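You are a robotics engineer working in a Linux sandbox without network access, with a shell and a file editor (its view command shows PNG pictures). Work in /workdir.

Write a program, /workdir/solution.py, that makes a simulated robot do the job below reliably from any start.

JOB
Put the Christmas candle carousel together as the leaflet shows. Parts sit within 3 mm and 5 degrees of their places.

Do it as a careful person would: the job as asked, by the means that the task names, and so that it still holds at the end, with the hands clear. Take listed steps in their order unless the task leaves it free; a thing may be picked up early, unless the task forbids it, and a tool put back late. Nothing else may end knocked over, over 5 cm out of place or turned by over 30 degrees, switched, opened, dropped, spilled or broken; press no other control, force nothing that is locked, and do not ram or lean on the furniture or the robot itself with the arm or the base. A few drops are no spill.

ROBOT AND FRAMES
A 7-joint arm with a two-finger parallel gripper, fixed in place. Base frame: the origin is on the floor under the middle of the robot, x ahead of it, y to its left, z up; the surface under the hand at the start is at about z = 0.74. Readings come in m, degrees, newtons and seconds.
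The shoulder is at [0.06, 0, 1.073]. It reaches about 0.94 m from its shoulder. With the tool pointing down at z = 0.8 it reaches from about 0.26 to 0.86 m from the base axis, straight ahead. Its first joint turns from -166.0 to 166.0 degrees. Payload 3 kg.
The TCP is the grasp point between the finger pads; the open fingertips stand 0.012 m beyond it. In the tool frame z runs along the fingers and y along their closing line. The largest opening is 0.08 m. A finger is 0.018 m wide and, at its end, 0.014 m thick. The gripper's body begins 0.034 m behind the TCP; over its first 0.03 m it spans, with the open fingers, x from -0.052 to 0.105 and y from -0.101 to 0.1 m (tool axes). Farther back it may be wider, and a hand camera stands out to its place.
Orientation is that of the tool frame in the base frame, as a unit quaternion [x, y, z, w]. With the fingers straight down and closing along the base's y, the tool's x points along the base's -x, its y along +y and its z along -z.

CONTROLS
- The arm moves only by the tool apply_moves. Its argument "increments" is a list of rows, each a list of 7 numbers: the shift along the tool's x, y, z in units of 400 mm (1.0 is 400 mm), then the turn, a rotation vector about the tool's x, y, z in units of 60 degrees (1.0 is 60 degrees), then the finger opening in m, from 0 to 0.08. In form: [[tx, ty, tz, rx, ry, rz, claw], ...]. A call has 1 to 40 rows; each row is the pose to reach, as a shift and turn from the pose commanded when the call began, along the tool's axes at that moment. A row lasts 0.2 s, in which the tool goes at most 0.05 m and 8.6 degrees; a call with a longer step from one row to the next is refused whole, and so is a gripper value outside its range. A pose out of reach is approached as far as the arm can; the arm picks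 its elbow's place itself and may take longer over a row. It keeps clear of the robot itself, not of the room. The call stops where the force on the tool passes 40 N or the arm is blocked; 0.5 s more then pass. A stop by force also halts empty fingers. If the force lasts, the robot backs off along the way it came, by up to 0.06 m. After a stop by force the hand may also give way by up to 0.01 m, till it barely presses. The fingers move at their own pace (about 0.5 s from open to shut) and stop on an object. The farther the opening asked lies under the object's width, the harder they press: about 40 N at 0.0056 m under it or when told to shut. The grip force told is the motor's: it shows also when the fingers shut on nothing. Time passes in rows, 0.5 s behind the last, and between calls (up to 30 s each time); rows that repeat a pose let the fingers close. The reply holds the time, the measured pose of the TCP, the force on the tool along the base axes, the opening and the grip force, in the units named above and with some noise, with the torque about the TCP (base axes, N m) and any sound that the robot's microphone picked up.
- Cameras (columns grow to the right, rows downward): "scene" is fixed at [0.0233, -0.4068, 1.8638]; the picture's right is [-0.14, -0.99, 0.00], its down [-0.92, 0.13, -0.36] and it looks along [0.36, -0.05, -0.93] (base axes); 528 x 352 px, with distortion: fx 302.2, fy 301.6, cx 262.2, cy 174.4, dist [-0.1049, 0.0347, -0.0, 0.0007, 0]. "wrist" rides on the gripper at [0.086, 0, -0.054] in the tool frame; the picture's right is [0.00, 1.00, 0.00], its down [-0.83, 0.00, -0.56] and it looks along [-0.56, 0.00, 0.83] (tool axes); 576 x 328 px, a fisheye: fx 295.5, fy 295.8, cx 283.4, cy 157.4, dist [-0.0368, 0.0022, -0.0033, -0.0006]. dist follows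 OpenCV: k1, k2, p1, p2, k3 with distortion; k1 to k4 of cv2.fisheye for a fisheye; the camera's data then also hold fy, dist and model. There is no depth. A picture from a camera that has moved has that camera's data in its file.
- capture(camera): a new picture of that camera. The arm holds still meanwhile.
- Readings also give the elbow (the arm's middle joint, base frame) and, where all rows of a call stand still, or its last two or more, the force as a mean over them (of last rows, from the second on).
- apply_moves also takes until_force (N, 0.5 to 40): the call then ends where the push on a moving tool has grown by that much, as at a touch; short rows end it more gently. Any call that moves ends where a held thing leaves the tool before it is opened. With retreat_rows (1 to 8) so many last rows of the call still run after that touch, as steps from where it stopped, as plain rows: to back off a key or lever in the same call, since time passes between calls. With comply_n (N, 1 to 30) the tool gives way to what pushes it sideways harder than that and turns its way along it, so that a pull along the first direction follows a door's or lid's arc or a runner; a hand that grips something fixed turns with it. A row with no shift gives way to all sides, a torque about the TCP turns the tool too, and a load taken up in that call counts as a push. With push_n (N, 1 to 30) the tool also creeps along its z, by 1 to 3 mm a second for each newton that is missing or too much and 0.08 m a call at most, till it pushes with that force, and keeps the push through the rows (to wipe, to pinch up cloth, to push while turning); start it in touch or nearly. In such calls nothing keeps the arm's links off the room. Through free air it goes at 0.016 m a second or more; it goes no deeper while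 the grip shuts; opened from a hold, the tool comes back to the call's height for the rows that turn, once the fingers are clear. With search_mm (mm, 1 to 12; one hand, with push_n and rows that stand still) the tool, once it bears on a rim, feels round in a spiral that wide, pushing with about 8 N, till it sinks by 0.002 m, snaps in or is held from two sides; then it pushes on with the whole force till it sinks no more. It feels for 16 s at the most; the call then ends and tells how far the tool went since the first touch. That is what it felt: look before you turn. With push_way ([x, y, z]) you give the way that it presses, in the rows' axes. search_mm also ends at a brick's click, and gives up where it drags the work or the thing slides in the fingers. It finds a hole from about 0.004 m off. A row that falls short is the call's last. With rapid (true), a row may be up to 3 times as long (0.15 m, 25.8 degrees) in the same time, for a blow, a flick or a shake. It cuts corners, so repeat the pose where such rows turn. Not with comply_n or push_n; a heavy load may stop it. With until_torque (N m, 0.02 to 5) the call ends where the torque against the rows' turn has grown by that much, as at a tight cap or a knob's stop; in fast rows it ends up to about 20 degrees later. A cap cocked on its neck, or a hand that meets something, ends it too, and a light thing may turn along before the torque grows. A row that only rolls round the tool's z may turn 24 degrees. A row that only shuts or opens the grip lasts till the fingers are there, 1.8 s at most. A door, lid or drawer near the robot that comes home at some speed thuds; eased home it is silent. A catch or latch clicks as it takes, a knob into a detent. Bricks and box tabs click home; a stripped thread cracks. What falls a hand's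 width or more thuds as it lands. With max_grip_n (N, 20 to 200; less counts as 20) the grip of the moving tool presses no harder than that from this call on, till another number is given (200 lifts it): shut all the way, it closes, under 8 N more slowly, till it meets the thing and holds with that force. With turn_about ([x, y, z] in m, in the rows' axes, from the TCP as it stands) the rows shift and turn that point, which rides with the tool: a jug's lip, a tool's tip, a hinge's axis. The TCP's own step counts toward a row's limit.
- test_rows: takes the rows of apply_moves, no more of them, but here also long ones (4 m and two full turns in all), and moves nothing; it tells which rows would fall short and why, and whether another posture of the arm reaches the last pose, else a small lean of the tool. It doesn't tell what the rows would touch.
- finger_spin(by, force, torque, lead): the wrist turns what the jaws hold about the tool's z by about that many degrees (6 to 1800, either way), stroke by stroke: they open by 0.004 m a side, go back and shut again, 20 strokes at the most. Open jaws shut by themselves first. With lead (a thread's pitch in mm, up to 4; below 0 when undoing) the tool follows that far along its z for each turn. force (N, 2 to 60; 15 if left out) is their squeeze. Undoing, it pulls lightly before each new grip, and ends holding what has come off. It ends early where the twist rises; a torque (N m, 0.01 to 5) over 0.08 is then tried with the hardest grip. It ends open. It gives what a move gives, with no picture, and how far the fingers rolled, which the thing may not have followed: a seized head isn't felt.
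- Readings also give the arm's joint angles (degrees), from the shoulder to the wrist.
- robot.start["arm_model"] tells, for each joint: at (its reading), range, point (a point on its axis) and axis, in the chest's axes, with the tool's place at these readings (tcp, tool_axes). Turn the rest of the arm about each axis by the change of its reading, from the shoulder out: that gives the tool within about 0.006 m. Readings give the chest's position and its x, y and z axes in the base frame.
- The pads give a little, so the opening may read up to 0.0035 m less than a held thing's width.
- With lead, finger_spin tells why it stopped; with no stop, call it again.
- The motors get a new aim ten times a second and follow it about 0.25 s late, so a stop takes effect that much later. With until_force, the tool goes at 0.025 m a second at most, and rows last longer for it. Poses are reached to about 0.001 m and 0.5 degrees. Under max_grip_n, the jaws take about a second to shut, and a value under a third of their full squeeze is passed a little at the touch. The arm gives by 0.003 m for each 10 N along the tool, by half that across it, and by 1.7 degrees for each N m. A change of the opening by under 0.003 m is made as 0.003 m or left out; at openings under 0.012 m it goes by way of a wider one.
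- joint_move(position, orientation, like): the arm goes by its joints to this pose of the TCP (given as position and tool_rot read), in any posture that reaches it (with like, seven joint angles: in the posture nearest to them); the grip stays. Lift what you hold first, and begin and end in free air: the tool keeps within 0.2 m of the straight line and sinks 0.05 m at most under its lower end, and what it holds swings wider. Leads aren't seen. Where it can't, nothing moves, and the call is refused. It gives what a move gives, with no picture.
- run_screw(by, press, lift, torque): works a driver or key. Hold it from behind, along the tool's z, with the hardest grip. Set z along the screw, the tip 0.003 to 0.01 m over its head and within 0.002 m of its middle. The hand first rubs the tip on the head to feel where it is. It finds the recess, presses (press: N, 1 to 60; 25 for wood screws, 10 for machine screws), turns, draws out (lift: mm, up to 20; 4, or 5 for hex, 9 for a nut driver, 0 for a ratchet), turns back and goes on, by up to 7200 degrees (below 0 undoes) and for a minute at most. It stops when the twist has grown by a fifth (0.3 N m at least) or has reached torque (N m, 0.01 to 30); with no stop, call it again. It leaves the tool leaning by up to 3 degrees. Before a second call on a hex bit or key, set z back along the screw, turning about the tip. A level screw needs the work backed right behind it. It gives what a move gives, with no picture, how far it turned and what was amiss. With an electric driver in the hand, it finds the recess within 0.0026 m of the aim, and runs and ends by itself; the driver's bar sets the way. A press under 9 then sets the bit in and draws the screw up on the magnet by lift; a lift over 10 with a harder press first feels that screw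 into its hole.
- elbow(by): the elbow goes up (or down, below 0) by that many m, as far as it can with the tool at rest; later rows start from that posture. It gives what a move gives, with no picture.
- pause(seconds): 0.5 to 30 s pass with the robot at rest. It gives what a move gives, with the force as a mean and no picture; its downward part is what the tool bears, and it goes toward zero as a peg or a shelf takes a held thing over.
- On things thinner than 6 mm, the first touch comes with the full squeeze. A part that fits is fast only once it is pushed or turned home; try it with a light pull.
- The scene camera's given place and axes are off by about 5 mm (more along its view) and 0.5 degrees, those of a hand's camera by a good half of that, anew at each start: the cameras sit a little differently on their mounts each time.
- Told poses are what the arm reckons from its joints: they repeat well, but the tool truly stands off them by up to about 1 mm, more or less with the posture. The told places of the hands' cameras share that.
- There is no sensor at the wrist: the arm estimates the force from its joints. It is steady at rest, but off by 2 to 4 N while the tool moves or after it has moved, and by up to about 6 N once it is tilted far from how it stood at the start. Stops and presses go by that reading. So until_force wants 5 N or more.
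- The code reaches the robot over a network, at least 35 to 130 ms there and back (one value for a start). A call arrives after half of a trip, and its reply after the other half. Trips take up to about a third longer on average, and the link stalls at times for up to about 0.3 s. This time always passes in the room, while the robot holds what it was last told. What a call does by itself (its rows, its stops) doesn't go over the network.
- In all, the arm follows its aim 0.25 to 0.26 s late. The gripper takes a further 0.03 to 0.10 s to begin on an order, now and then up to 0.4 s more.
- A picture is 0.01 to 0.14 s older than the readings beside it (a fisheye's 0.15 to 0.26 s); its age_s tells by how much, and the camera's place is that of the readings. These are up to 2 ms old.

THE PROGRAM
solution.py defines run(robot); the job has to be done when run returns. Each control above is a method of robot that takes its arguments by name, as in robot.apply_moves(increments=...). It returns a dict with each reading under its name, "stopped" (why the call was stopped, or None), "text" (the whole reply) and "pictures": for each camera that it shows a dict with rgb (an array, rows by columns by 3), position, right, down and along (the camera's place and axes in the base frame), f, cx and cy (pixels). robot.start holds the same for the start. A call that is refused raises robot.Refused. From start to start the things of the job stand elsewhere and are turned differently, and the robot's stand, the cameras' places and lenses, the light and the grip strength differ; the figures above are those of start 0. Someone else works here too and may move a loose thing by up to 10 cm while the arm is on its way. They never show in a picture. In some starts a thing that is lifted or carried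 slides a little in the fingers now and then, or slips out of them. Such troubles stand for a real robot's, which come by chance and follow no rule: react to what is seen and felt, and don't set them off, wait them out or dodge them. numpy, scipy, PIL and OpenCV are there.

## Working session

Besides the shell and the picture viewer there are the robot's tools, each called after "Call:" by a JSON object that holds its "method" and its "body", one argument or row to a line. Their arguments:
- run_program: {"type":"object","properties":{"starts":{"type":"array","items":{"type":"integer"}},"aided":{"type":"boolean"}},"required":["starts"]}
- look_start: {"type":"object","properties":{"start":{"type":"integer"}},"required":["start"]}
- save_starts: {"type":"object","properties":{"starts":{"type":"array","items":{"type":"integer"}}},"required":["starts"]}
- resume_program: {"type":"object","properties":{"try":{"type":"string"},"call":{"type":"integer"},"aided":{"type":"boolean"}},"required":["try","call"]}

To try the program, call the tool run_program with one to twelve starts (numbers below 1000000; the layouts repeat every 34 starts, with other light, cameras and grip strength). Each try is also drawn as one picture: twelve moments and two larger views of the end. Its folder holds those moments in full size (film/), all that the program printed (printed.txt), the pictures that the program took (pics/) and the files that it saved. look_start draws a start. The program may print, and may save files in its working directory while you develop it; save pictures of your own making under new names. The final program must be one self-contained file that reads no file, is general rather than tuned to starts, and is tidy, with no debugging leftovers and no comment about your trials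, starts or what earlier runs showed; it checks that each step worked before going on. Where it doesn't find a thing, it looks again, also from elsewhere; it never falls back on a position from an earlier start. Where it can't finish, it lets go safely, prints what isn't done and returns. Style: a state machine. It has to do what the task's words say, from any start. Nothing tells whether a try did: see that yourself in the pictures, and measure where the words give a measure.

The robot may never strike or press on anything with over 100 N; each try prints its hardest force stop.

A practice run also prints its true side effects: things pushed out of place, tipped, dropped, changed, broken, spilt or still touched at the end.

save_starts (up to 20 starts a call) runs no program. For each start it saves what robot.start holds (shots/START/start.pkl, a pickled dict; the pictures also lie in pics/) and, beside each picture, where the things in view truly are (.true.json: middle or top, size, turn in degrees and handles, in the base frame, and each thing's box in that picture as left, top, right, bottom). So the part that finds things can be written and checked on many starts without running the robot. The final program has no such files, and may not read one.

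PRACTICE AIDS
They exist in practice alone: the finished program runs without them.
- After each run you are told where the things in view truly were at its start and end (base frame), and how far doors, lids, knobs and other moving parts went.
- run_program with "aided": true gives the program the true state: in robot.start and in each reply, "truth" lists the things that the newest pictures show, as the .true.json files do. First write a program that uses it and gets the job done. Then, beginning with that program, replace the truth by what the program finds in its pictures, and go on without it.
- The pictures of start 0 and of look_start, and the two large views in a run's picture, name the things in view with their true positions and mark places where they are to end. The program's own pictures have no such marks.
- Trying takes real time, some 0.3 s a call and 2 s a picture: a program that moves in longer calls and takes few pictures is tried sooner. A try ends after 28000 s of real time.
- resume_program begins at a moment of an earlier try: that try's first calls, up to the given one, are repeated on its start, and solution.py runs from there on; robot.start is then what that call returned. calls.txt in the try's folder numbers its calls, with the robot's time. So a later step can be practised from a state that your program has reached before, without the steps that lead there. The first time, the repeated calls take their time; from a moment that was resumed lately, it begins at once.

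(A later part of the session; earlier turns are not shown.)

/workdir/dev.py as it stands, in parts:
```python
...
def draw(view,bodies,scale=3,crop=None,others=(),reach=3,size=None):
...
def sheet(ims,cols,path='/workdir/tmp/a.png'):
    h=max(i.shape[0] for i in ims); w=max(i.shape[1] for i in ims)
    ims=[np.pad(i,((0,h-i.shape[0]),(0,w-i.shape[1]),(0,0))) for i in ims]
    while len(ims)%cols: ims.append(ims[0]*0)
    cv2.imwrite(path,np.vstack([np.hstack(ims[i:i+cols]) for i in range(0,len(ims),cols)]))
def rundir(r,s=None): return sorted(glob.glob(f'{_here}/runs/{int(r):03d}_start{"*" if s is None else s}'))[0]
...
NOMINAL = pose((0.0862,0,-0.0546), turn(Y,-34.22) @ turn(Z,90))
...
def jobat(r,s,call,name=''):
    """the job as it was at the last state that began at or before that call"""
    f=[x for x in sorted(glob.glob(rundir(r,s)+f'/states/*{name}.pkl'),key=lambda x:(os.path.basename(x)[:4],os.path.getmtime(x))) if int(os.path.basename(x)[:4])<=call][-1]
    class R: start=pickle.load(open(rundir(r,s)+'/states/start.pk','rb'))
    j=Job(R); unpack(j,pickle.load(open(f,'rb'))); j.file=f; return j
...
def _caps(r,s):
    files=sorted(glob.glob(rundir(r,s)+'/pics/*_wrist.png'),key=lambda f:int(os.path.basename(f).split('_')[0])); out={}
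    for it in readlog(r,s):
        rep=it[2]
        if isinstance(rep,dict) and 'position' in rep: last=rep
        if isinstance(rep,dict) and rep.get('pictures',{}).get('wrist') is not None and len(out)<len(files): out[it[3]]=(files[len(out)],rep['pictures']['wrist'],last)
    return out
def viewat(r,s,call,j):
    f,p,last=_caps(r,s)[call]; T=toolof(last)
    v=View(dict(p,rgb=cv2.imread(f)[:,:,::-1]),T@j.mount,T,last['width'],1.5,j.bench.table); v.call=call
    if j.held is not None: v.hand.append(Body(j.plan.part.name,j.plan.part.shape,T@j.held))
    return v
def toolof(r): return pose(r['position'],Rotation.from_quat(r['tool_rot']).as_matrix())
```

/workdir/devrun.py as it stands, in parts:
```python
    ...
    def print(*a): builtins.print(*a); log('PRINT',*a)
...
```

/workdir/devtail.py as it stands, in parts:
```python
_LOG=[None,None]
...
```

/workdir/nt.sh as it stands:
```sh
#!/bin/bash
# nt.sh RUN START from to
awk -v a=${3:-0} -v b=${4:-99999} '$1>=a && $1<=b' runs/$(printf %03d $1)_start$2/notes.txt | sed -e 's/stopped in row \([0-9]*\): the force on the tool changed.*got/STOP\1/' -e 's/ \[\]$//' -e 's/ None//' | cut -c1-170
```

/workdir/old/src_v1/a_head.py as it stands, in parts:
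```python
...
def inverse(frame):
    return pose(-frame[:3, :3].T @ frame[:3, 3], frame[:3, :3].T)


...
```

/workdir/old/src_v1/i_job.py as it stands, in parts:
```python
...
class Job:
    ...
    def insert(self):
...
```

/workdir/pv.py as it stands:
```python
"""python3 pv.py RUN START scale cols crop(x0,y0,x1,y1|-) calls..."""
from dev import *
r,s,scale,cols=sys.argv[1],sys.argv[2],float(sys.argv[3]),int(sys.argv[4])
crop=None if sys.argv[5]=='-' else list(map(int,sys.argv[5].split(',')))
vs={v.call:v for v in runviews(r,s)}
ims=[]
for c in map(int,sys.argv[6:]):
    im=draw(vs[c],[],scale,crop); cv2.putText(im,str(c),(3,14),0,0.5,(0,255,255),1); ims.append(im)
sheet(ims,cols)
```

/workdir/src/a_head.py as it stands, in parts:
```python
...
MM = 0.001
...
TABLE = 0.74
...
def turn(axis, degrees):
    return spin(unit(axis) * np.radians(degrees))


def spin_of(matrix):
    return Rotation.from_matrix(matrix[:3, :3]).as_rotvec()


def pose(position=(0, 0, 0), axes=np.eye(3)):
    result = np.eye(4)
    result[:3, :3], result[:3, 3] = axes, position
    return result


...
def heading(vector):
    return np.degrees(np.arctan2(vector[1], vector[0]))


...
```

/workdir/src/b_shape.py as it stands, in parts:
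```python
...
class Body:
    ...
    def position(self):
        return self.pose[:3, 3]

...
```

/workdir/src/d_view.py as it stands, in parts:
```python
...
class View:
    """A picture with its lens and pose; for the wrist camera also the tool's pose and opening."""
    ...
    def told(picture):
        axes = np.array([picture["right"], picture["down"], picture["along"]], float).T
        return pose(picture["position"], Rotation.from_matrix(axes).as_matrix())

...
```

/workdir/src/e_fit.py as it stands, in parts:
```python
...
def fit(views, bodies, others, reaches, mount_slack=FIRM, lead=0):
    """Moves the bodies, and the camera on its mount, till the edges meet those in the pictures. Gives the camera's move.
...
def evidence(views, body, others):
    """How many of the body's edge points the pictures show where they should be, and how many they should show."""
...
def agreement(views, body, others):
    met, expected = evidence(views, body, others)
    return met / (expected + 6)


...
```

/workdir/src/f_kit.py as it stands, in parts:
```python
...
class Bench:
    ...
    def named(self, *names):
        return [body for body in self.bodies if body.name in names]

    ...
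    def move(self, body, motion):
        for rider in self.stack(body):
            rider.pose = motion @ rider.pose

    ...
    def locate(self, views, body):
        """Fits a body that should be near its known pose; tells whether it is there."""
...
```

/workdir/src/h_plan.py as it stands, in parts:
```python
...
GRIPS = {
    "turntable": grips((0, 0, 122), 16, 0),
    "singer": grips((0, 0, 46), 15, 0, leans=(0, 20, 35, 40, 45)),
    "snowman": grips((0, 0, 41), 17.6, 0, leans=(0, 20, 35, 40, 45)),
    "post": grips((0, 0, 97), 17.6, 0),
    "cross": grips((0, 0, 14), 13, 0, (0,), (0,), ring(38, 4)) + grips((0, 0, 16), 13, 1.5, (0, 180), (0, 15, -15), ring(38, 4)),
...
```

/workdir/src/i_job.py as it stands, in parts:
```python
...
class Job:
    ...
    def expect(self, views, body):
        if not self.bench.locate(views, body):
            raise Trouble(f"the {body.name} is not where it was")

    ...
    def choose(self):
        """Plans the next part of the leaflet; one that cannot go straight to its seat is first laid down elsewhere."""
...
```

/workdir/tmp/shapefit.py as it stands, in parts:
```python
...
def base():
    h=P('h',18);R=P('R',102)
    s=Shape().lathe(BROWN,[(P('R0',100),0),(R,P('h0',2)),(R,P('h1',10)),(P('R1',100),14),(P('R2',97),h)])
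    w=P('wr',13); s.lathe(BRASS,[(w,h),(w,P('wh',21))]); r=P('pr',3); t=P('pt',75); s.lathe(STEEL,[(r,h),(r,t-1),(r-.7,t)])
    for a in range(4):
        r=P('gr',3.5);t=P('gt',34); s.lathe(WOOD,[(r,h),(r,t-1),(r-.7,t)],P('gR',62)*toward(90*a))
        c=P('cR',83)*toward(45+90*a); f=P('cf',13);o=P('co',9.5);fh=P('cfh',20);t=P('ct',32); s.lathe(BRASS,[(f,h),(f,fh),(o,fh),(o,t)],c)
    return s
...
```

```bash
cd /workdir && ./nt.sh 15 15 597 | grep -v -e locate -e "turn costs" | cut -c1-130 | head -130
```

```text
597 hold [-0.89 -0.25 0.51] [0.26 0.36 -0.01] [0.58 0.85 0.85 0.00] foot [-0.29 -0.68 0.50] 17.70
602 hold [0.12 0.16 -0.11] [-0.01 -0.06 -0.00] [0.82 0.87 0.88 0.00] foot [0.02 0.17 -0.11] 17.70
605 hold [0.00 -0.00 -0.00] [-0.00 0.00 -0.00] [0.79 0.78 0.78 0.00] foot [-0.00 -0.00 -0.00] 17.70
607 lower 6 [0.07 0.17 7.09] [-1.00 -0.70 -0.60] False
608 lower 7 [-0.03 0.17 -1.31] [-1.40 -1.90 4.20] False
612 confirm post [-0.44 -0.25 -0.29] [0.20 -0.01 0.00] 0.85 False False
612 SEATED post pokes 0
612 PLAN cross [0.090 0.592 0.744] 0.55 seat [38.00 0.00 14.00] lean -0.00 roll 0.00 [87 35 0 109 -0 36 5] [37 14 0 121 0 45 37]
623 grasp 13.20 [0.46 0.04 -1.93] [-0.31 -0.17 -0.13] [-2.01 0.10 -0.41]
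626 hold [-0.11 -0.28 0.08] [-0.32 -0.08 0.08] [0.76 0.88 0.88 0.00] foot [-0.12 -0.15 0.14] 13.20
631 hold [0.01 0.00 -0.00] [0.02 -0.01 -0.04] [0.78 0.79 0.79 0.00] foot [0.01 -0.03 0.00] 13.20
634 hold [0.00 0.01 0.02] [0.04 -0.00 0.01] [0.79 0.79 0.79 0.00] foot [0.00 0.01 0.02] 13.20
636 lower 6 [-0.50 0.10 6.06] [-2.10 -0.20 -0.80] False
637 lower 7 [0.40 0.60 -1.94] [-2.50 0.60 1.30] False
641 confirm cross [-0.14 -0.27 -0.41] [0.12 0.04 0.01] 0.81 False False
641 SEATED cross pokes 0
641 PLAN candle [0.769 0.127 0.782] 0.59 seat [0.00 0.00 55.00] lean 15.00 roll 0.00 [7 54 2 64 5 75 -155] [22 21 6 121 18 44 -121
651 grasp 14.00 [0.47 0.07 -2.19] [0.29 -0.22 -0.14] [-3.02 -2.29 -0.22]
654 hold [0.69 -0.14 -0.42] [0.13 -2.13 -0.03] [0.62 0.88 0.83 0.00] foot [-1.21 -0.27 0.08] 14.00
659 hold [0.36 0.21 0.09] [0.24 -0.81 0.01] [0.83 0.87 0.86 0.00] foot [-0.36 0.00 0.27] 14.00
662 hold [-0.43 0.14 -0.77] [0.55 1.78 -0.02] [0.69 0.74 0.75 0.00] foot [1.16 -0.35 -1.21] 14.00
664 lower 6 [-0.10 -0.14 6.60] [-2.90 -1.70 -0.60] False
665 lower 7 [-0.10 -0.14 1.40] [-2.80 -2.00 -0.10] True
666 lower 16 [0.40 0.06 1.30] [-3.00 -2.20 -0.20] True
670 confirm candle [0.41 -0.00 0.03] [0.58 -0.34 0.01] 0.81 False False
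670 SEATED candle pokes 0
670 PLAN candle [0.736 0.165 0.782] 0.53 seat [0.00 0.00 55.00] lean 15.00 roll 0.00 [11 48 2 74 5 71 -158] [40 36 0 95 -2 65 -184
681 grasp 14.00 [0.61 0.08 -1.55] [0.16 0.15 0.06] [-2.76 -0.92 -0.84]
684 hold [0.43 -0.15 -0.60] [-0.06 -1.26 -0.01] [0.77 0.88 0.87 0.00] foot [-0.70 -0.09 -0.29] 14.00
689 hold [1.14 -0.01 -0.41] [0.18 0.82 -0.02] [0.37 0.44 0.44 0.00] foot [1.87 -0.18 -0.62] 14.00
692 hold [-0.02 -0.01 -0.05] [-0.44 -2.39 0.05] [0.40 0.53 0.54 0.00] foot [-2.15 0.40 0.58] 14.00
694 lower 6 [-0.43 -0.02 12.03] [-4.00 -4.00 1.00] True
697 hold [0.00 -0.00 0.00] [0.00 -0.00 -0.00] [0.60 0.59 0.64 0.00] foot [0.00 -0.00 0.00] 14.00
700 hold [1.06 0.07 -0.44] [0.01 -0.80 0.02] [0.63 0.64 0.66 0.00] foot [0.35 0.06 -0.25] 14.00
702 lower 6 [-0.37 -0.14 6.01] [-3.90 -0.80 -1.00] False
703 lower 7 [-0.17 0.06 0.11] [-4.00 -1.30 -0.80] True
707 confirm candle [-2.01 0.63 1.32] [0.56 3.35 -0.03] 0.67 False False
707 SEATED candle pokes 1
707 PLAN candle [0.700 0.203 0.784] 1.00 seat [0.00 0.00 55.00] lean 15.00 roll 0.00 [14 43 2 84 6 66 -155] [31 5 8 154 7 6 -13]
718 grasp 13.80 [0.99 0.25 -2.04] [0.10 -0.23 -0.35] [-3.18 -1.30 -0.61]
721 hold [-1.33 -0.12 -1.92] [0.40 -1.19 -0.07] [0.41 0.86 0.83 0.00] foot [-2.39 -0.50 -1.62] 13.80
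726 hold [0.80 -0.02 -0.36] [-0.26 -0.77 0.03] [0.77 0.77 0.73 0.00] foot [0.14 0.22 -0.19] 13.80
729 hold [0.43 0.09 -0.28] [0.39 -0.20 -0.03] [0.64 0.67 0.64 0.00] foot [0.26 -0.26 -0.24] 13.80
731 lower 6 [0.12 -0.10 6.68] [-3.00 -1.70 -1.50] False
732 lower 7 [0.02 0.00 1.38] [-3.00 -2.60 0.60] True
733 lower 16 [0.02 0.10 1.28] [-1.70 -1.60 -1.40] True
737 confirm candle [-0.50 0.50 1.54] [0.83 1.28 0.01] 0.79 False False
737 SEATED candle pokes 0
737 PLAN candle [0.667 0.240 0.782] 1.47 seat [0.00 0.00 55.00] lean -30.00 roll 0.00 [22 54 -0 65 -1 92 -2] [62 23 -8 119 -29 56 
749 grasp 13.50 [-1.20 -0.44 -0.40] [-0.02 0.20 0.28] [-4.60 -2.20 -1.10]
752 hold [-0.78 0.26 -0.82] [0.58 1.20 0.13] [0.31 0.36 0.39 0.00] foot [0.22 -0.29 -0.23] 13.50
757 hold [0.48 -0.50 0.46] [-0.05 -2.35 0.09] [0.23 0.21 0.36 0.00] foot [-1.43 -0.50 -0.75] 13.50
760 hold [0.30 -0.37 -0.18] [-0.41 0.83 -0.05] [0.31 0.47 0.50 0.00] foot [0.97 -0.01 0.25] 13.50
762 lower 6 [0.20 0.69 6.80] [-2.30 0.30 -1.50] False
763 lower 7 [0.10 0.79 -2.60] [-2.10 0.10 -1.00] False
767 confirm candle [-0.03 0.18 -0.35] [0.82 -0.13 0.01] 0.76 False False
767 SEATED candle pokes 0
767 PLAN hub [0.380 0.191 0.753] 0.27 seat [0.00 0.00 17.00] lean -15.00 roll 0.00 [32 9 -1 151 -3 35 -4] [36 13 1 114 7 66 22]
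773 PLAN hub [0.380 0.192 0.753] 0.26 seat [0.00 0.00 17.00] lean -15.00 roll 0.00 [32 9 -1 151 -3 35 -4] [36 13 1 114 7 66 22]
779 PLAN hub [0.379 0.192 0.753] 0.26 seat [0.00 0.00 17.00] lean -15.00 roll 0.00 [32 9 -1 151 -3 35 -4] [36 13 1 114 7 66 22]
785 PLAN hub [0.380 0.192 0.753] 0.26 seat [0.00 0.00 17.00] lean -15.00 roll 0.00 [32 9 -1 151 -3 35 -4] [36 13 1 114 7 66 22]
791 PLAN hub [0.380 0.192 0.753] 0.26 seat [0.00 0.00 17.00] lean -15.00 roll 0.00 [32 9 -1 151 -3 35 -4] [36 13 1 114 7 66 22]
797 PLAN hub [0.380 0.192 0.753] 0.26 seat [0.00 0.00 17.00] lean -15.00 roll 0.00 [32 9 -1 151 -3 35 -4] [36 13 1 114 7 66 22]
803 PLAN hub [0.380 0.192 0.753] 0.26 seat [0.00 0.00 17.00] lean -15.00 roll 0.00 [32 9 -1 151 -3 35 -4] [36 13 1 114 7 66 22]
809 PLAN hub [0.379 0.192 0.753] 0.26 seat [0.00 0.00 17.00] lean -15.00 roll 0.00 [32 9 -1 151 -3 35 -4] [36 13 1 114 7 66 22]
815 PLAN hub [0.380 0.192 0.753] 0.26 seat [0.00 0.00 17.00] lean -15.00 roll 0.00 [32 9 -1 151 -3 35 -4] [36 13 1 114 7 66 22]
821 PLAN hub [0.380 0.192 0.753] 0.26 seat [0.00 0.00 17.00] lean -15.00 roll 0.00 [32 9 -1 151 -3 35 -4] [36 13 1 114 7 66 22]
827 PLAN hub [0.379 0.192 0.753] 0.26 seat [0.00 0.00 17.00] lean -15.00 roll 0.00 [32 9 -1 151 -3 35 -4] [36 13 1 114 7 66 22]
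833 PLAN hub [0.380 0.191 0.753] 0.27 seat [0.00 0.00 17.00] lean -15.00 roll 0.00 [32 9 -1 151 -3 35 -4] [36 13 1 114 7 66 22]
839 PLAN hub [0.380 0.192 0.753] 0.26 seat [0.00 0.00 17.00] lean -15.00 roll 0.00 [32 9 -1 151 -3 35 -4] [36 13 1 114 7 66 22]
845 PLAN hub [0.380 0.192 0.753] 0.26 seat [0.00 0.00 17.00] lean -15.00 roll 0.00 [32 9 -1 151 -3 35 -4] [36 13 1 114 7 66 22]
851 PLAN hub [0.379 0.192 0.753] 0.27 seat [0.00 0.00 17.00] lean -15.00 roll 0.00 [32 9 -1 151 -3 35 -4] [36 13 1 114 7 66 22]
857 PLAN hub [0.379 0.192 0.753] 0.26 seat [0.00 0.00 17.00] lean -15.00 roll 0.00 [32 9 -1 151 -3 35 -4] [36 13 1 114 7 66 22]
863 PLAN hub [0.379 0.192 0.753] 0.26 seat [0.00 0.00 17.00] lean -15.00 roll 0.00 [32 9 -1 151 -3 35 -4] [36 13 1 114 7 66 22]
869 PLAN hub [0.379 0.192 0.753] 0.26 seat [0.00 0.00 17.00] lean -15.00 roll 0.00 [32 9 -1 151 -3 35 -4] [36 13 1 114 7 66 22]
875 PLAN hub [0.380 0.192 0.753] 0.26 seat [0.00 0.00 17.00] lean -15.00 roll 0.00 [32 9 -1 151 -3 35 -4] [36 13 1 114 7 66 22]
886 grasp 54.00 [1.13 -0.03 -2.22] [-46.43 0.11 173.72] [-2.49 -0.49 -1.32]
889 hold [-0.57 -0.25 0.38] [0.24 -0.07 0.04] [0.82 0.94 0.94 0.00] foot [-0.59 -0.32 0.38] 54.00
893 hold [-0.00 -0.00 0.00] [-0.00 0.00 -0.00] [0.92 0.92 0.92 0.00] foot [-0.00 -0.00 0.00] 54.00
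896 hold [-0.00 -0.00 0.00] [-0.00 -0.00 0.00] [0.88 0.87 0.87 0.00] foot [-0.00 -0.00 0.00] 54.00
898 lower 6 [0.01 0.18 7.08] [-5.00 -1.70 -1.80] False
899 lower 7 [0.61 0.48 1.88] [-4.40 -1.50 -0.50] True
900 lower 16 [0.31 0.48 1.78] [-3.80 -1.20 0.50] True
901 lower 28 [0.71 0.98 1.58] [-3.50 -1.60 0.30] True
905 confirm hub [0.56 0.09 2.27] [0.08 0.11 -0.24] 0.90 False False
905 SEATED hub pokes 0
905 PLAN vane [0.400 0.621 0.765] 0.03 seat [22.00 0.00 13.80] lean -0.00 roll 0.00 [61 42 0 91 1 51 14] [39 11 0 117 -0 53 -3]
916 grasp 11.20 [-0.14 -0.16 -0.39] [-0.60 -1.08 0.04] [-3.11 -1.58 -0.68]
919 hold [0.67 -0.20 -1.76] [-0.11 0.46 0.12] [0.66 0.76 0.84 0.00] foot [0.78 -0.13 -1.94] 11.20
923 hold [-0.769 -0.217 0.947] [0.15 0.48 0.45] [0.70 0.72 0.72 0.00] foot [-0.671 -0.074 0.760] 11.20
923 PRINT align: the vane or its seat has turned
931 confirm turntable [0.04 -0.02 0.62] [0.06 -0.37 -0.00] 0.91 False False
931 confirm snowman [-0.28 -0.14 1.57] [0.36 0.51 0.03] 0.70 False False
931 confirm singer [0.676 0.958 1.059] [0.49 -0.43 -0.00] 0.49 False False
931 confirm singer [-0.15 1.57 -1.72] [0.82 0.98 0.00] 0.62 False False
931 confirm post [-0.93 -0.18 -0.93] [0.17 0.43 -0.01] 0.89 False False
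931 confirm post [-0.12 0.47 -1.72] [0.20 0.13 -0.00] 0.87 False False
931 confirm post [-0.03 -0.22 8.49] [-1.61 -1.60 0.01] 0.73 True False
931 confirm post [0.42 0.07 11.16] [0.58 -3.37 0.03] 0.70 True False
931 confirm cross [0.08 -0.03 -2.11] [-0.01 0.08 -0.04] 0.85 False False
931 confirm candle [-0.31 0.88 0.33] [0.82 0.35 -0.01] 0.82 False False
931 confirm candle [-0.06 -1.28 -1.13] [-0.06 -0.23 0.00] 0.82 False False
931 confirm candle [-0.01 0.01 -3.44] [-0.10 -0.13 -0.00] 0.74 True False
931 confirm candle [-0.21 -0.02 -3.58] [0.03 -0.15 0.00] 0.79 True False
931 confirm hub [-0.01 -0.01 -0.03] [-0.04 0.06 -0.01] 0.91 False False
931 missing {'vane': 1}
931    miss vane [1.042 0.350 0.758] 1.22
931    miss vane [1.050 0.350 0.760] 1.21
931    miss vane [1.057 0.349 0.758] 1.19
931    miss vane [1.061 0.379 0.742] 1.19
955 confirm turntable [0.06 0.03 0.09] [0.55 -0.56 -0.01] 0.84 False False
955 confirm snowman [0.15 1.89 2.50] [1.80 -0.96 -0.01] 0.04 False True
955 confirm singer [0.24 -0.26 -0.53] [0.21 -0.29 -0.00] 0.06 False True
955 confirm singer [-0.87 0.92 -2.09] [-0.11 0.30 0.00] 0.75 False False
955 confirm post [0.63 0.70 0.06] [1.17 -0.33 0.04] 0.79 False False
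955 confirm post [0.07 -0.60 -0.79] [0.30 -0.10 -0.02] 0.81 False False
955 confirm cross [1.29 0.06 -1.05] [-0.20 0.51 0.44] 0.78 False False
955 confirm candle [0.19 -0.05 -2.45] [-0.35 0.63 -0.02] 0.87 False False
955 confirm candle [-2.23 -0.60 -2.06] [0.36 1.72 -0.05] 0.87 True False
955 confirm hub [0.10 -0.05 -0.00] [-0.15 -0.28 -0.03] 0.89 False False
955 missing {'singer': 1, 'snowman': 1, 'vane': 1}
955    miss singer [0.457 0.348 0.770] 1.01
955    miss singer [0.456 0.349 0.771] 0.88
955    miss singer [0.458 0.346 0.770] 0.88
955    miss vane [0.665 0.467 0.769] 1.13
955    miss vane [0.625 0.523 0.763] 1.13
955 PLAN vane [0.532 0.387 0.979] 0.32 TABLE [21.74 0.41 12.60] lean -0.14 roll 0.00 [18 27 -1 119 -4 55 48]
959 hold [-0.06 0.14 0.05] [0.47 -0.31 -0.28] [0.75 0.77 0.77 0.00] foot [-0.13 -0.07 0.17] 11.20
961 lower 6 [0.31 0.24 0.34] [-4.90 -1.00 0.50] False
970 confirm turntable [-0.118 0.839 0.919] [2.30 -0.45 0.09] 0.88 False False
```

View /workdir/runs/015_start15/film.png

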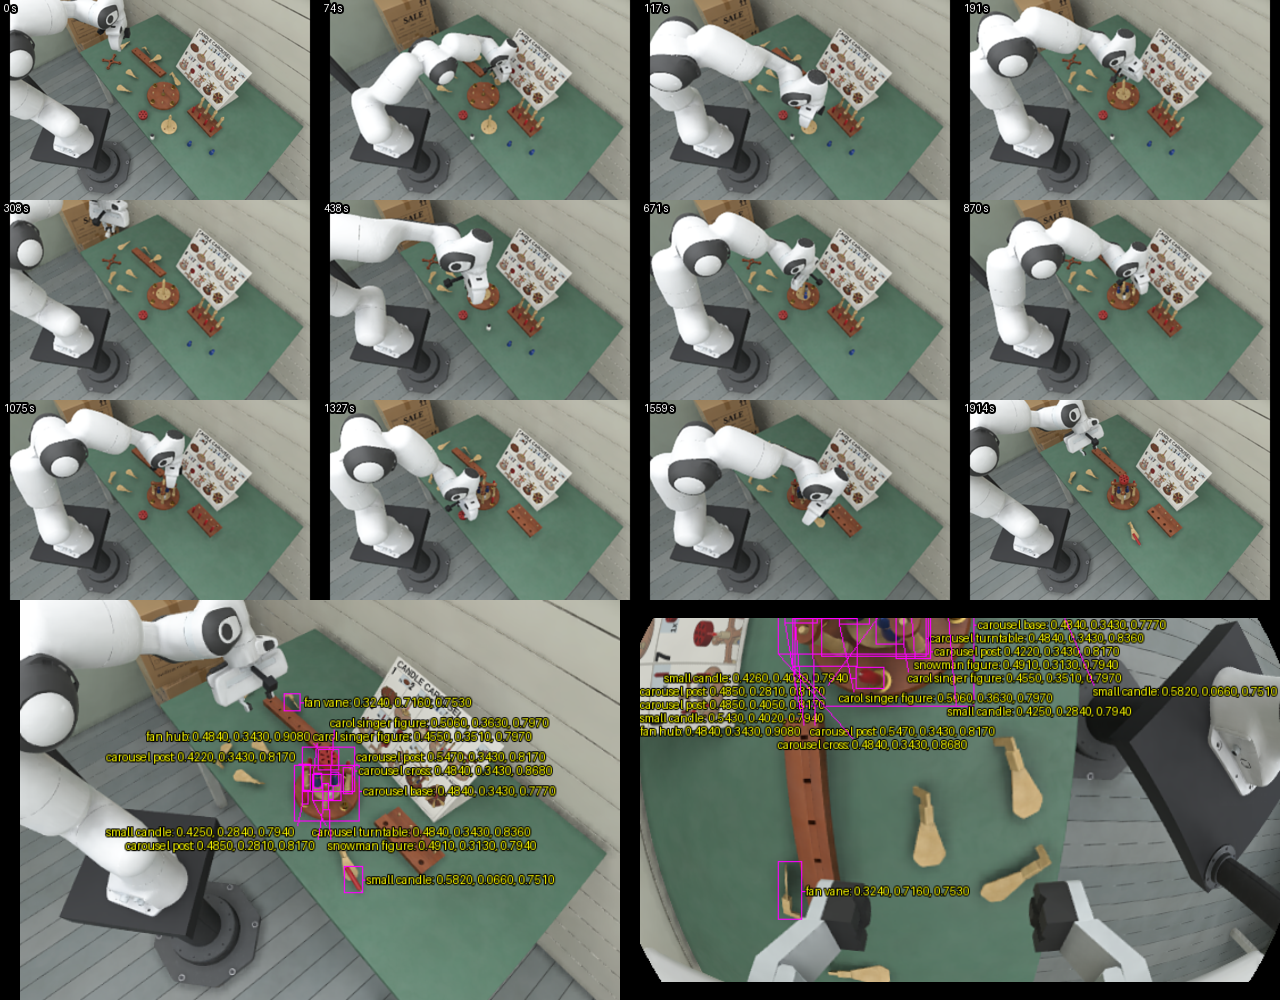

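```bash
cd /workdir && ./nt.sh 15 15 970 | grep -v -e locate -e "turn costs" -e confirm -e miss | cut -c1-130 | head -40; python3 pv.py 15 15 0.9 3 - 670 707 737 752 760 767
```

```text
970 found [(array([0.55593438, 0.11143423, 0.75004647]), array([-40.,   9., -33.]))]
970 PLAN vane [0.556 0.111 0.750] 1.32 seat [22.00 0.00 15.80] lean -0.00 roll 14.00 [21 30 -2 114 -8 60 56] [39 11 0 116 -0 53 -3
980 grasp 11.20 [0.34 0.60 -0.46] [1.83 -0.23 0.50] [-2.62 -0.49 0.99]
983 hold [-0.73 -0.52 -1.15] [-1.00 3.36 0.59] [0.51 0.78 0.77 0.00] foot [0.13 -0.02 -2.49] 11.20
987 hold [0.01 -0.05 -0.11] [0.64 0.52 0.15] [0.67 0.74 0.74 0.00] foot [0.13 -0.13 -0.31] 11.20
987 PRINT align: the vane or its seat has turned
995 PLAN vane [0.532 0.386 0.982] 0.27 TABLE [21.69 0.54 14.03] lean 3.64 roll 0.00 [16 33 0 109 1 65 71]
999 hold [-0.56 0.39 0.61] [-0.80 -1.38 -1.53] [0.68 0.77 0.77 0.00] foot [-0.876 -0.031 1.153] 11.20
1001 lower 6 [-0.05 0.75 0.27] [-4.50 -2.20 -1.30] False
1010 found [(array([0.23172352, 0.36245104, 0.7448781 ]), array([-37.,   9., 158.]))]
1010 PRINT choose: there is no way to handle the singer
1043 PLAN candle [0.542 0.284 0.793] 1.59 TABLE [0.00 0.00 55.00] lean 15.00 roll 0.00 [22 21 6 121 18 44 -122] [13 20 -0 125 -1 5
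1053 grasp 14.00 [0.48 0.23 -2.03] [-0.08 -0.03 -0.03] [-3.44 -0.95 -0.39]
1056 hold [-0.418 -0.184 0.720] [0.15 -2.34 -0.04] [0.60 0.84 0.82 0.00] foot [-2.52 -0.33 1.28] 14.00
1061 hold [1.20 -0.00 -1.36] [0.10 -0.32 -0.01] [0.78 0.79 0.74 0.00] foot [0.91 -0.10 -1.30] 14.00
1063 lower 6 [0.47 0.27 15.90] [-3.10 -1.60 -1.40] True
1072 found [(array([0.58176673, 0.06516451, 0.75198204]), array([131.,  79.,  77.]))]
1072 PRINT choose: there is no way to handle the singer
1080 PRINT choose: there is no way to handle the singer
1088 PRINT choose: there is no way to handle the turntable
1120 PRINT choose: there is no way to handle the singer
1128 PRINT choose: there is no way to handle the singer
1136 PRINT choose: there is no way to handle the singer
1169 PRINT Not done: 3 x singer or snowman on the turntable
1169 PRINT Not done: 2 x candle on the base
1169 PRINT Not done: 6 x vane on the hub
1169 PRINT seated 9 real 2057 cpu 344
```

```bash
cd /workdir && ./nt.sh 15 15 406 482 | grep -e "locate turn" -e lower -e PRINT | cut -c1-130 | head -40; echo; ./nt.sh 15 3 | grep -e SEATED -e PRINT | cut -c1-100 | head -40; echo;  ./nt.sh 15 1 | grep -e SEATED -e PRINT | cut -c1-100 | head -40
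```

```text
415 locate turntable [-2.59 -1.49 -0.91] [1.44 -0.97 0.19] 0.57
418 locate turntable [-0.32 -0.37 0.27] [0.28 -0.44 0.17] 0.48
420 lower 6 [0.35 0.03 9.19] [-3.00 -0.30 -1.10] True
423 locate turntable [-0.404 -0.559 0.981] [0.25 -0.38 -0.09] 0.50
426 locate turntable [-0.96 -0.75 -0.44] [0.79 -0.81 -0.15] 0.60
428 lower 6 [0.23 -0.09 8.19] [-3.50 -1.50 0.30] True
431 locate turntable [2.28 1.53 0.57] [-0.76 1.18 -0.56] 0.48
434 locate turntable [-0.74 -0.80 -0.04] [1.03 -1.06 -0.20] 0.53
436 lower 6 [0.14 -0.57 13.78] [-3.20 0.00 -0.50] True
439 locate turntable [1.32 1.42 0.69] [-1.35 1.20 0.44] 0.45
439 PRINT align: the turntable is not where it was
448 locate turntable [3.81 2.70 0.05] [-2.88 2.19 0.73] 0.94
472 locate turntable [0.574 -0.016 0.889] [0.13 -0.03 0.60] 0.83
476 locate turntable [0.33 1.97 -1.78] [-0.07 0.60 -1.37] 0.71
479 locate turntable [0.43 0.01 0.23] [0.18 0.15 0.24] 0.63
481 lower 6 [-0.05 -0.22 1.41] [-1.90 -0.10 0.30] False
482 lower 7 [0.45 0.38 0.21] [-2.20 -0.80 0.80] True

231 SEATED turntable pokes 0
324 SEATED turntable pokes 0
347 PRINT align: the singer or its seat has turned
395 SEATED singer pokes 0
424 SEATED snowman pokes 0
467 SEATED singer pokes 0
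497 SEATED post pokes 0
526 SEATED post pokes 0
555 SEATED post pokes 0
584 SEATED post pokes 0
613 SEATED cross pokes 0
694 PRINT push: the candle does not go in
743 PRINT choose: there is no way to handle the singer
776 PRINT choose: there is no way to handle the singer
809 PRINT choose: there is no way to handle the singer
817 PRINT choose: there is no way to handle the singer
830 PRINT choose: there is no way to handle the turntable
865 PRINT choose: there is no way to handle the singer
898 PRINT choose: there is no way to handle the singer
906 PRINT choose: there is no way to handle the singer
939 PRINT Not done: 3 x singer or snowman on the turntable
939 PRINT Not done: 4 x candle on the base
939 PRINT Not done: 1 x hub on the turntable
939 PRINT Not done: 6 x vane on the hub
939 PRINT seated 6 real 1679 cpu 330

454 SEATED turntable pokes 0
473 PRINT align: the singer or its seat has turned
510 PRINT align: the singer or its seat has turned
548 PRINT align: the singer or its seat has turned
617 PRINT align: the singer or its seat has turned
695 SEATED singer pokes 0
724 SEATED singer pokes 0
767 SEATED snowman pokes 0
797 SEATED post pokes 0
826 SEATED post pokes 0
855 SEATED post pokes 0
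884 SEATED post pokes 0
914 SEATED cross pokes 0
942 SEATED candle pokes 0
971 SEATED candle pokes 0
974 PRINT Not done: 2 x candle on the base
974 PRINT Not done: 1 x hub on the turntable
974 PRINT Not done: 6 x vane on the hub
974 PRINT seated 11 real 1607 cpu 337
```

```bash
cd /workdir && cat > tmp/u1.py <<'E'
import sys; sys.path.insert(0,'/workdir')
from dev import *
ims=[]
for c in (415,476):
    j=jobat(15,15,c); v=viewat(15,15,c,j); b=j.bench
    tt=b.named('turntable')[0]; base=b.named('base')[0]
    print(j.file, (inverse(base.pose)@tt.pose)[:3,3]/MM, agreement([v],base,b.bodies), agreement([v],tt,b.bodies),evidence([v],base,b.bodies),evidence([v],tt,b.bodies))
    ims.append(draw(v,[base,tt],2.2,(140,40,430,328),b.bodies))
    b.locate([v],base); print(agreement([v],tt,b.bodies))
    ims.append(draw(v,[base,tt],2.2,(140,40,430,328),b.bodies))
sheet(ims,2)
E
python3 tmp/u1.py
```

```text
/workdir/runs/015_start15/states/0413_align.pkl [-0.9018  0.063  20.7911] 0.17628507170855243 0.2849812901559997 (np.float64(68.22232275120979), 381) (np.float64(58.42116448197994), 199)
locate base [0.95 2.87 -1.33] [0.08 0.17 -0.07] 0.75
0.5819783827000471
/workdir/runs/015_start15/states/0474_align.pkl [ 1.1891  0.6709 22.1683] 0.2275003367372386 0.18203404417091731 (np.float64(86.45012796015067), 374) (np.float64(36.04274074584163), 192)
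locate base [0.59 2.23 -1.04] [0.12 0.34 -0.01] 0.73
0.5978654568569901
```

View /workdir/tmp/a.png

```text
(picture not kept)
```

```bash
cd /workdir; ./nt.sh 15 3 613 700 | grep -e PLAN -e grasp -e hold -e lower -e PRINT | cut -c1-130 | head -50
```

```text
613 PLAN candle [0.659 0.141 0.782] 0.54 seat [0.00 0.00 55.00] lean 15.00 roll 0.00 [9 34 2 100 7 59 -156] [44 27 2 109 -3 59 -18
624 grasp 14.00 [0.67 0.12 -2.87] [0.28 -0.24 -0.16] [-2.91 -0.83 1.54]
627 hold [-0.79 -0.27 -0.28] [0.17 -2.03 -0.06] [0.47 0.88 0.88 0.00] foot [-2.58 -0.43 0.21] 14.00
632 hold [-0.21 0.00 -0.16] [0.42 0.38 -0.05] [0.62 0.69 0.73 0.00] foot [0.13 -0.38 -0.25] 14.00
635 hold [2.10 -0.38 -0.00] [-0.85 -2.65 0.07] [0.50 0.58 0.61 0.00] foot [-0.24 0.38 0.52] 14.00
637 lower 6 [-0.28 -0.22 12.10] [-0.40 -1.10 2.20] True
640 hold [0.67 -0.00 -0.09] [0.16 -1.40 -0.01] [0.62 0.63 0.66 0.00] foot [-0.57 -0.15 0.19] 14.00
643 hold [1.74 0.10 0.10] [0.13 -2.02 0.03] [0.57 0.61 0.59 0.00] foot [-0.06 -0.01 0.47] 14.00
645 lower 6 [-0.11 -0.14 11.57] [-1.10 0.20 2.20] True
648 hold [0.00 0.00 0.00] [0.00 -0.00 -0.00] [0.68 0.65 0.67 0.00] foot [0.00 0.00 0.00] 13.80
651 hold [0.86 0.04 -0.01] [0.11 -1.30 0.01] [0.65 0.67 0.66 0.00] foot [-0.31 -0.06 0.24] 13.80
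653 lower 6 [-0.43 -0.90 10.93] [-0.80 -0.50 2.30] True
656 hold [0.00 0.00 0.00] [0.00 0.00 0.00] [0.64 0.64 0.66 0.00] foot [0.00 0.00 0.00] 13.80
659 hold [0.00 0.00 0.00] [0.00 0.00 0.00] [0.63 0.62 0.64 0.00] foot [0.00 0.00 0.00] 13.80
661 lower 6 [1.09 0.78 12.13] [-1.50 -0.10 1.90] True
664 hold [0.00 -0.00 0.00] [0.00 0.00 0.00] [0.67 0.66 0.67 0.00] foot [0.00 -0.00 0.00] 13.80
667 hold [0.00 -0.00 0.00] [0.00 0.00 -0.00] [0.64 0.63 0.64 0.00] foot [0.00 -0.00 0.00] 13.80
669 lower 6 [0.15 -0.43 11.75] [-0.70 -0.40 1.70] True
672 hold [0.14 0.08 -0.12] [0.32 -0.45 0.03] [0.68 0.68 0.69 0.00] foot [-0.27 -0.20 -0.03] 13.80
675 hold [0.27 -0.05 0.01] [-0.32 -0.11 -0.01] [0.57 0.60 0.62 0.00] foot [0.17 0.23 0.04] 13.80
677 lower 6 [0.08 0.40 12.42] [-1.70 0.00 2.30] True
680 hold [0.15 0.08 -0.12] [0.26 -0.32 0.04] [0.66 0.68 0.70 0.00] foot [-0.14 -0.15 -0.07] 13.60
683 hold [0.00 -0.00 0.00] [-0.00 0.00 0.00] [0.64 0.63 0.64 0.00] foot [-0.00 -0.00 0.00] 13.60
685 lower 6 [-0.78 -1.43 10.64] [-1.50 -0.30 0.20] True
688 hold [-0.37 -0.06 -0.13] [-0.11 0.55 -0.03] [0.68 0.69 0.69 0.00] foot [0.12 0.03 -0.24] 13.60
691 hold [0.21 -0.01 0.04] [-0.14 0.10 0.00] [0.58 0.59 0.60 0.00] foot [0.30 0.12 0.02] 13.60
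693 lower 6 [0.98 1.55 12.43] [-2.60 -0.40 3.30] True
694 PRINT push: the candle does not go in
```

```bash
cd /workdir && for s in 3 1; do ./nt.sh 15 $s | grep -e survey -e "lower 7" -e "lower 16" -e "lower 28" -e SEATED | awk '{ if ($2=="lower") printf "%s:%s%s ", $3,$6,substr($10,1,1); else print $0}' | cut -c1-200; done
```

```text
29 survey 24 [83.31 4.44 -51.84] 0.67
7:-0.77]F 231 SEATED turntable pokes 0
7:-1.10]F 324 SEATED turntable pokes 0
7:0.11]T 395 SEATED singer pokes 0
7:-0.00]T 424 SEATED snowman pokes 0
7:0.37]T 467 SEATED singer pokes 0
7:-1.13]F 497 SEATED post pokes 0
7:-1.07]F 526 SEATED post pokes 0
7:-1.59]F 555 SEATED post pokes 0
7:-0.48]F 584 SEATED post pokes 0
7:-1.72]F 613 SEATED cross pokes 0
29 survey 24 [83.93 2.41 -54.15] 0.75
7:-1.18]F 454 SEATED turntable pokes 0
7:0.31]T 695 SEATED singer pokes 0
7:-0.05]T 724 SEATED singer pokes 0
7:-0.19]T 767 SEATED snowman pokes 0
7:-1.70]T 797 SEATED post pokes 0
7:-1.61]F 826 SEATED post pokes 0
7:-1.02]F 855 SEATED post pokes 0
7:-2.72]F 884 SEATED post pokes 0
7:-1.50]F 914 SEATED cross pokes 0
7:-0.01]T 942 SEATED candle pokes 0
7:-0.61]F 971 SEATED candle pokes 0
```

```bash
cd /workdir && ./nt.sh 15 3 627 700 | grep -e locate | cut -c1-100 | head -18; cat > tmp/u1.py <<'E'
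import sys; sys.path.insert(0,'/workdir')
from dev import *
ims=[]
for c in (635,667):
    j=jobat(15,3,c+1); v=viewat(15,3,c,j); b=j.bench
    base=b.named('base')[0]
    print(j.file, agreement([v],base,b.bodies), evidence([v],base,b.bodies), base.pose[:3,2:].T)
    ims.append(draw(v,[base,v.hand[-1]],2,(0,0,576,250),b.bodies))
sheet(ims,1)
E
python3 tmp/u1.py
```

```text
632 locate base [0.90 2.47 0.15] [0.17 -0.01 -0.11] 0.71
635 locate base [0.21 -0.04 0.09] [0.02 0.10 0.02] 0.67
640 locate base [-0.30 -0.05 -0.05] [-0.16 -0.09 -0.06] 0.71
643 locate base [0.06 -0.02 0.18] [-0.06 0.08 -0.03] 0.69
648 locate base [-0.10 -0.11 -0.28] [0.11 -0.18 -0.02] 0.73
651 locate base [0.10 -0.07 0.08] [0.02 0.04 -0.01] 0.70
656 locate base [-0.12 -0.11 0.26] [0.04 0.12 0.10] 0.69
659 locate base [-0.05 -0.00 -0.18] [0.03 -0.04 -0.01] 0.69
664 locate base [0.12 0.11 0.03] [-0.04 0.03 0.02] 0.71
667 locate base [-0.09 -0.03 -0.18] [0.01 0.01 -0.01] 0.71
672 locate base [0.07 -0.14 0.04] [-0.03 -0.03 0.01] 0.73
675 locate base [-0.11 -0.03 -0.34] [0.07 -0.04 -0.03] 0.71
680 locate base [0.08 0.03 -0.07] [-0.18 0.01 -0.02] 0.71
683 locate base [-0.02 0.14 0.32] [0.07 0.05 -0.01] 0.71
688 locate base [0.02 0.18 0.31] [0.07 -0.01 0.01] 0.69
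691 locate base [-0.12 -0.03 -0.03] [-0.03 0.01 0.01] 0.69
/workdir/runs/015_start3/states/0636_push.pkl 0.6203425195236367 (np.float64(218.36056687232013), 346) [[ 0.0014 -0.0014  1.    ]
 [ 0.4141  0.3477  0.7431]]
/workdir/runs/015_start3/states/0668_push.pkl 0.6946580778548164 (np.float64(234.09977223707313), 331) [[ 0.0008 -0.0005  1.    ]
 [ 0.4137  0.3474  0.7429]]
```

View /workdir/tmp/a.png

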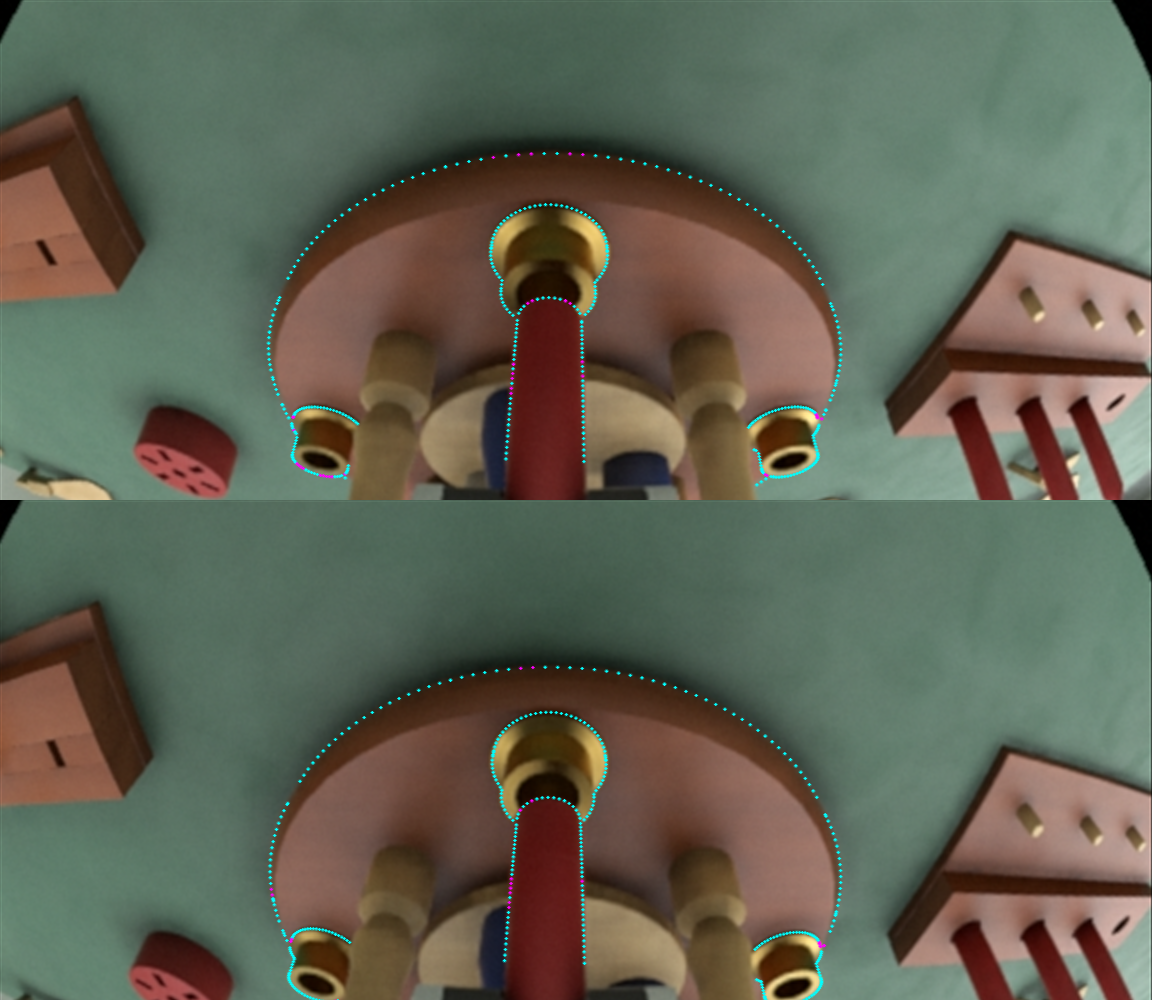

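```bash
cd /workdir && cat > tmp/u2.py <<'E'
import sys; sys.path.insert(0,'/workdir')
from dev import *
import dev
def show(t,m): d=inverse(NOMINAL)@m; print(f'{t:14s}',(m[:3,3]/MM).round(2),np.degrees(spin_of(d)).round(2))
for s in map(int,sys.argv[1:]):
    first=min(int(os.path.basename(f)[:4]) for f in glob.glob(rundir(15,s)+'/states/*choose.pkl'))
    j=jobat(15,s,first,'choose'); b=j.bench; caps=dev._caps(15,s)
    show('told',inverse(toolof(j.robot.start))@View.told(j.robot.start['pictures']['wrist'])); show('survey',j.mount)
    views=[viewat(15,s,c,j) for c in caps if 0<c<=first]
    bodies=[x for x in b.named('base',*GRIPS) if x.name!='vane']
    for it in range(2):
        for x in bodies:
            f=pose((*x.position[:2],TABLE+(0.006 if x.name in('post','candle') else 0)),turn(Z,heading(x.pose[:3,0]))); x.expect(f,(5,5,.01,.01,.01,8))
        j.mount=j.mount@fit(views,bodies,b.bodies,(5,3,2),(4,4,4,.5,.5,.5)); show('firm z',j.mount)
    m=j.mount; base=b.named('base')[0]; print(base.position)
    # close views: each fitted alone for the base's pose
    calls=[int(l.split()[0]) for l in open(rundir(15,s)+'/notes.txt') if 'SEATED' in l]
    terms=[]
    for c in calls:
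        k=jobat(15,s,c,'choose'); k.mount=m; v=viewat(15,s,c,k); bb=k.bench.named('base')[0]
        k.bench.move(bb,base.pose@inverse(bb.pose))
        dev._LOG[:]=open('/dev/null','w'),type('r',(),dict(n=0))
        k.bench.locate([v],bb); k.bench.locate([v],bb)
        print(c,((bb.position-base.position)/MM).round(1),'in tool',((bb.position-base.position)@v.tool[:3,:3]/MM).round(1),'az',round(heading(v.tool[:3,1])-90),'lean',round(np.degrees(np.arcsin(-v.tool[2,0]))),round(agreement([v],bb,k.bench.bodies),2))
E
python3 tmp/u2.py 3 15
```

```text
told           [ 86.19  -0.87 -54.67] [ 0.06  0.07 -0.06]
survey         [ 83.31   4.44 -51.84] [-0.    0.08 -0.06]
firm z         [ 82.75   4.53 -49.87] [ 0.    0.07 -0.08]
firm z         [ 82.72   4.53 -49.87] [ 0.01  0.07 -0.08]
[0.4132 0.3464 0.74  ]
231 [-0.2  0.6  1.4] in tool [ 0.3  0.7 -1.3] az 23 lean -15 0.79
324 [-0.1  0.1  1.6] in tool [ 0.1  0.1 -1.6] az 38 lean 0 0.77
395 [ 1.  -0.6  0.6] in tool [-0.5  1.1 -0.4] az -113 lean 40 0.67
424 [-0.  -0.5  0.5] in tool [-0.1  0.3 -0.6] az -233 lean 40 0.75
467 [ 1.  -0.7  0.6] in tool [-0.5  1.2 -0.3] az -112 lean 39 0.64
497 [-0.2  0.6  1.9] in tool [-0.2  0.6 -1.9] az 38 lean 1 0.68
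526 [-0.4  0.3  1.1] in tool [-0.1  0.4 -1.1] az 68 lean 0 0.77
555 [0.7 0.4 1.2] in tool [-0.1  0.8 -1.2] az -52 lean 0 0.81
584 [ 0.3 -0.7  1.4] in tool [ 0.5  0.6 -1.4] az -202 lean 0 0.78
613 [0.2 0.1 0.6] in tool [-0.2  0.1 -0.6] az 8 lean 0 0.86
told           [ 86.3    1.07 -54.4 ] [-0.01 -0.07  0.05]
survey         [ 85.22   2.86 -54.88] [-0.2  -0.05  0.04]
firm z         [ 84.76   2.5  -53.11] [-0.2   0.01  0.08]
firm z         [ 84.77   2.5  -53.1 ] [-0.2   0.01  0.08]
[0.4837 0.3426 0.74  ]
110 [-0.4  0.3  0.8] in tool [-0.1  0.5 -0.8] az 60 lean 1 0.83
352 [0.7 0.2 0.1] in tool [ 0.4  0.3 -0.5] az -135 lean 40 0.73
381 [-0.7  0.2 -0.3] in tool [-0.2  0.6  0.5] az -240 lean 40 0.81
486 [ 0.7  0.3 -0.1] in tool [ 0.6  0.3 -0.4] az -135 lean 38 0.75
516 [-0.3  0.2  1.1] in tool [ 0.1  0.4 -1.1] az 30 lean 0 0.78
545 [-0.8  0.4  0.7] in tool [-0.8  0.5 -0.7] az -240 lean 0 0.71
612 [-0.1 -0.1  0.8] in tool [-0.2  0.  -0.8] az -150 lean 0 0.84
641 [-0.4  0.7 -0.2] in tool [0.4 0.7 0.2] az 0 lean 0 0.86
670 [-0.1  0.1  0.1] in tool [-0.2 -0.  -0.1] az -225 lean 14 0.81
707 [0.6 0.5 1. ] in tool [ 0.6  0.  -1.1] az -135 lean 12 0.75
737 [-0.3  0.6 -0.5] in tool [-0.2  0.6  0.6] az 45 lean 13 0.81
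767 [-0.5  0.2  1.1] in tool [ 0.1  0.4 -1.1] az -240 lean -30 0.8
905 [-0.5  0.7  0.8] in tool [ 0.5  0.7 -0.7] az 12 lean -15 0.85
```

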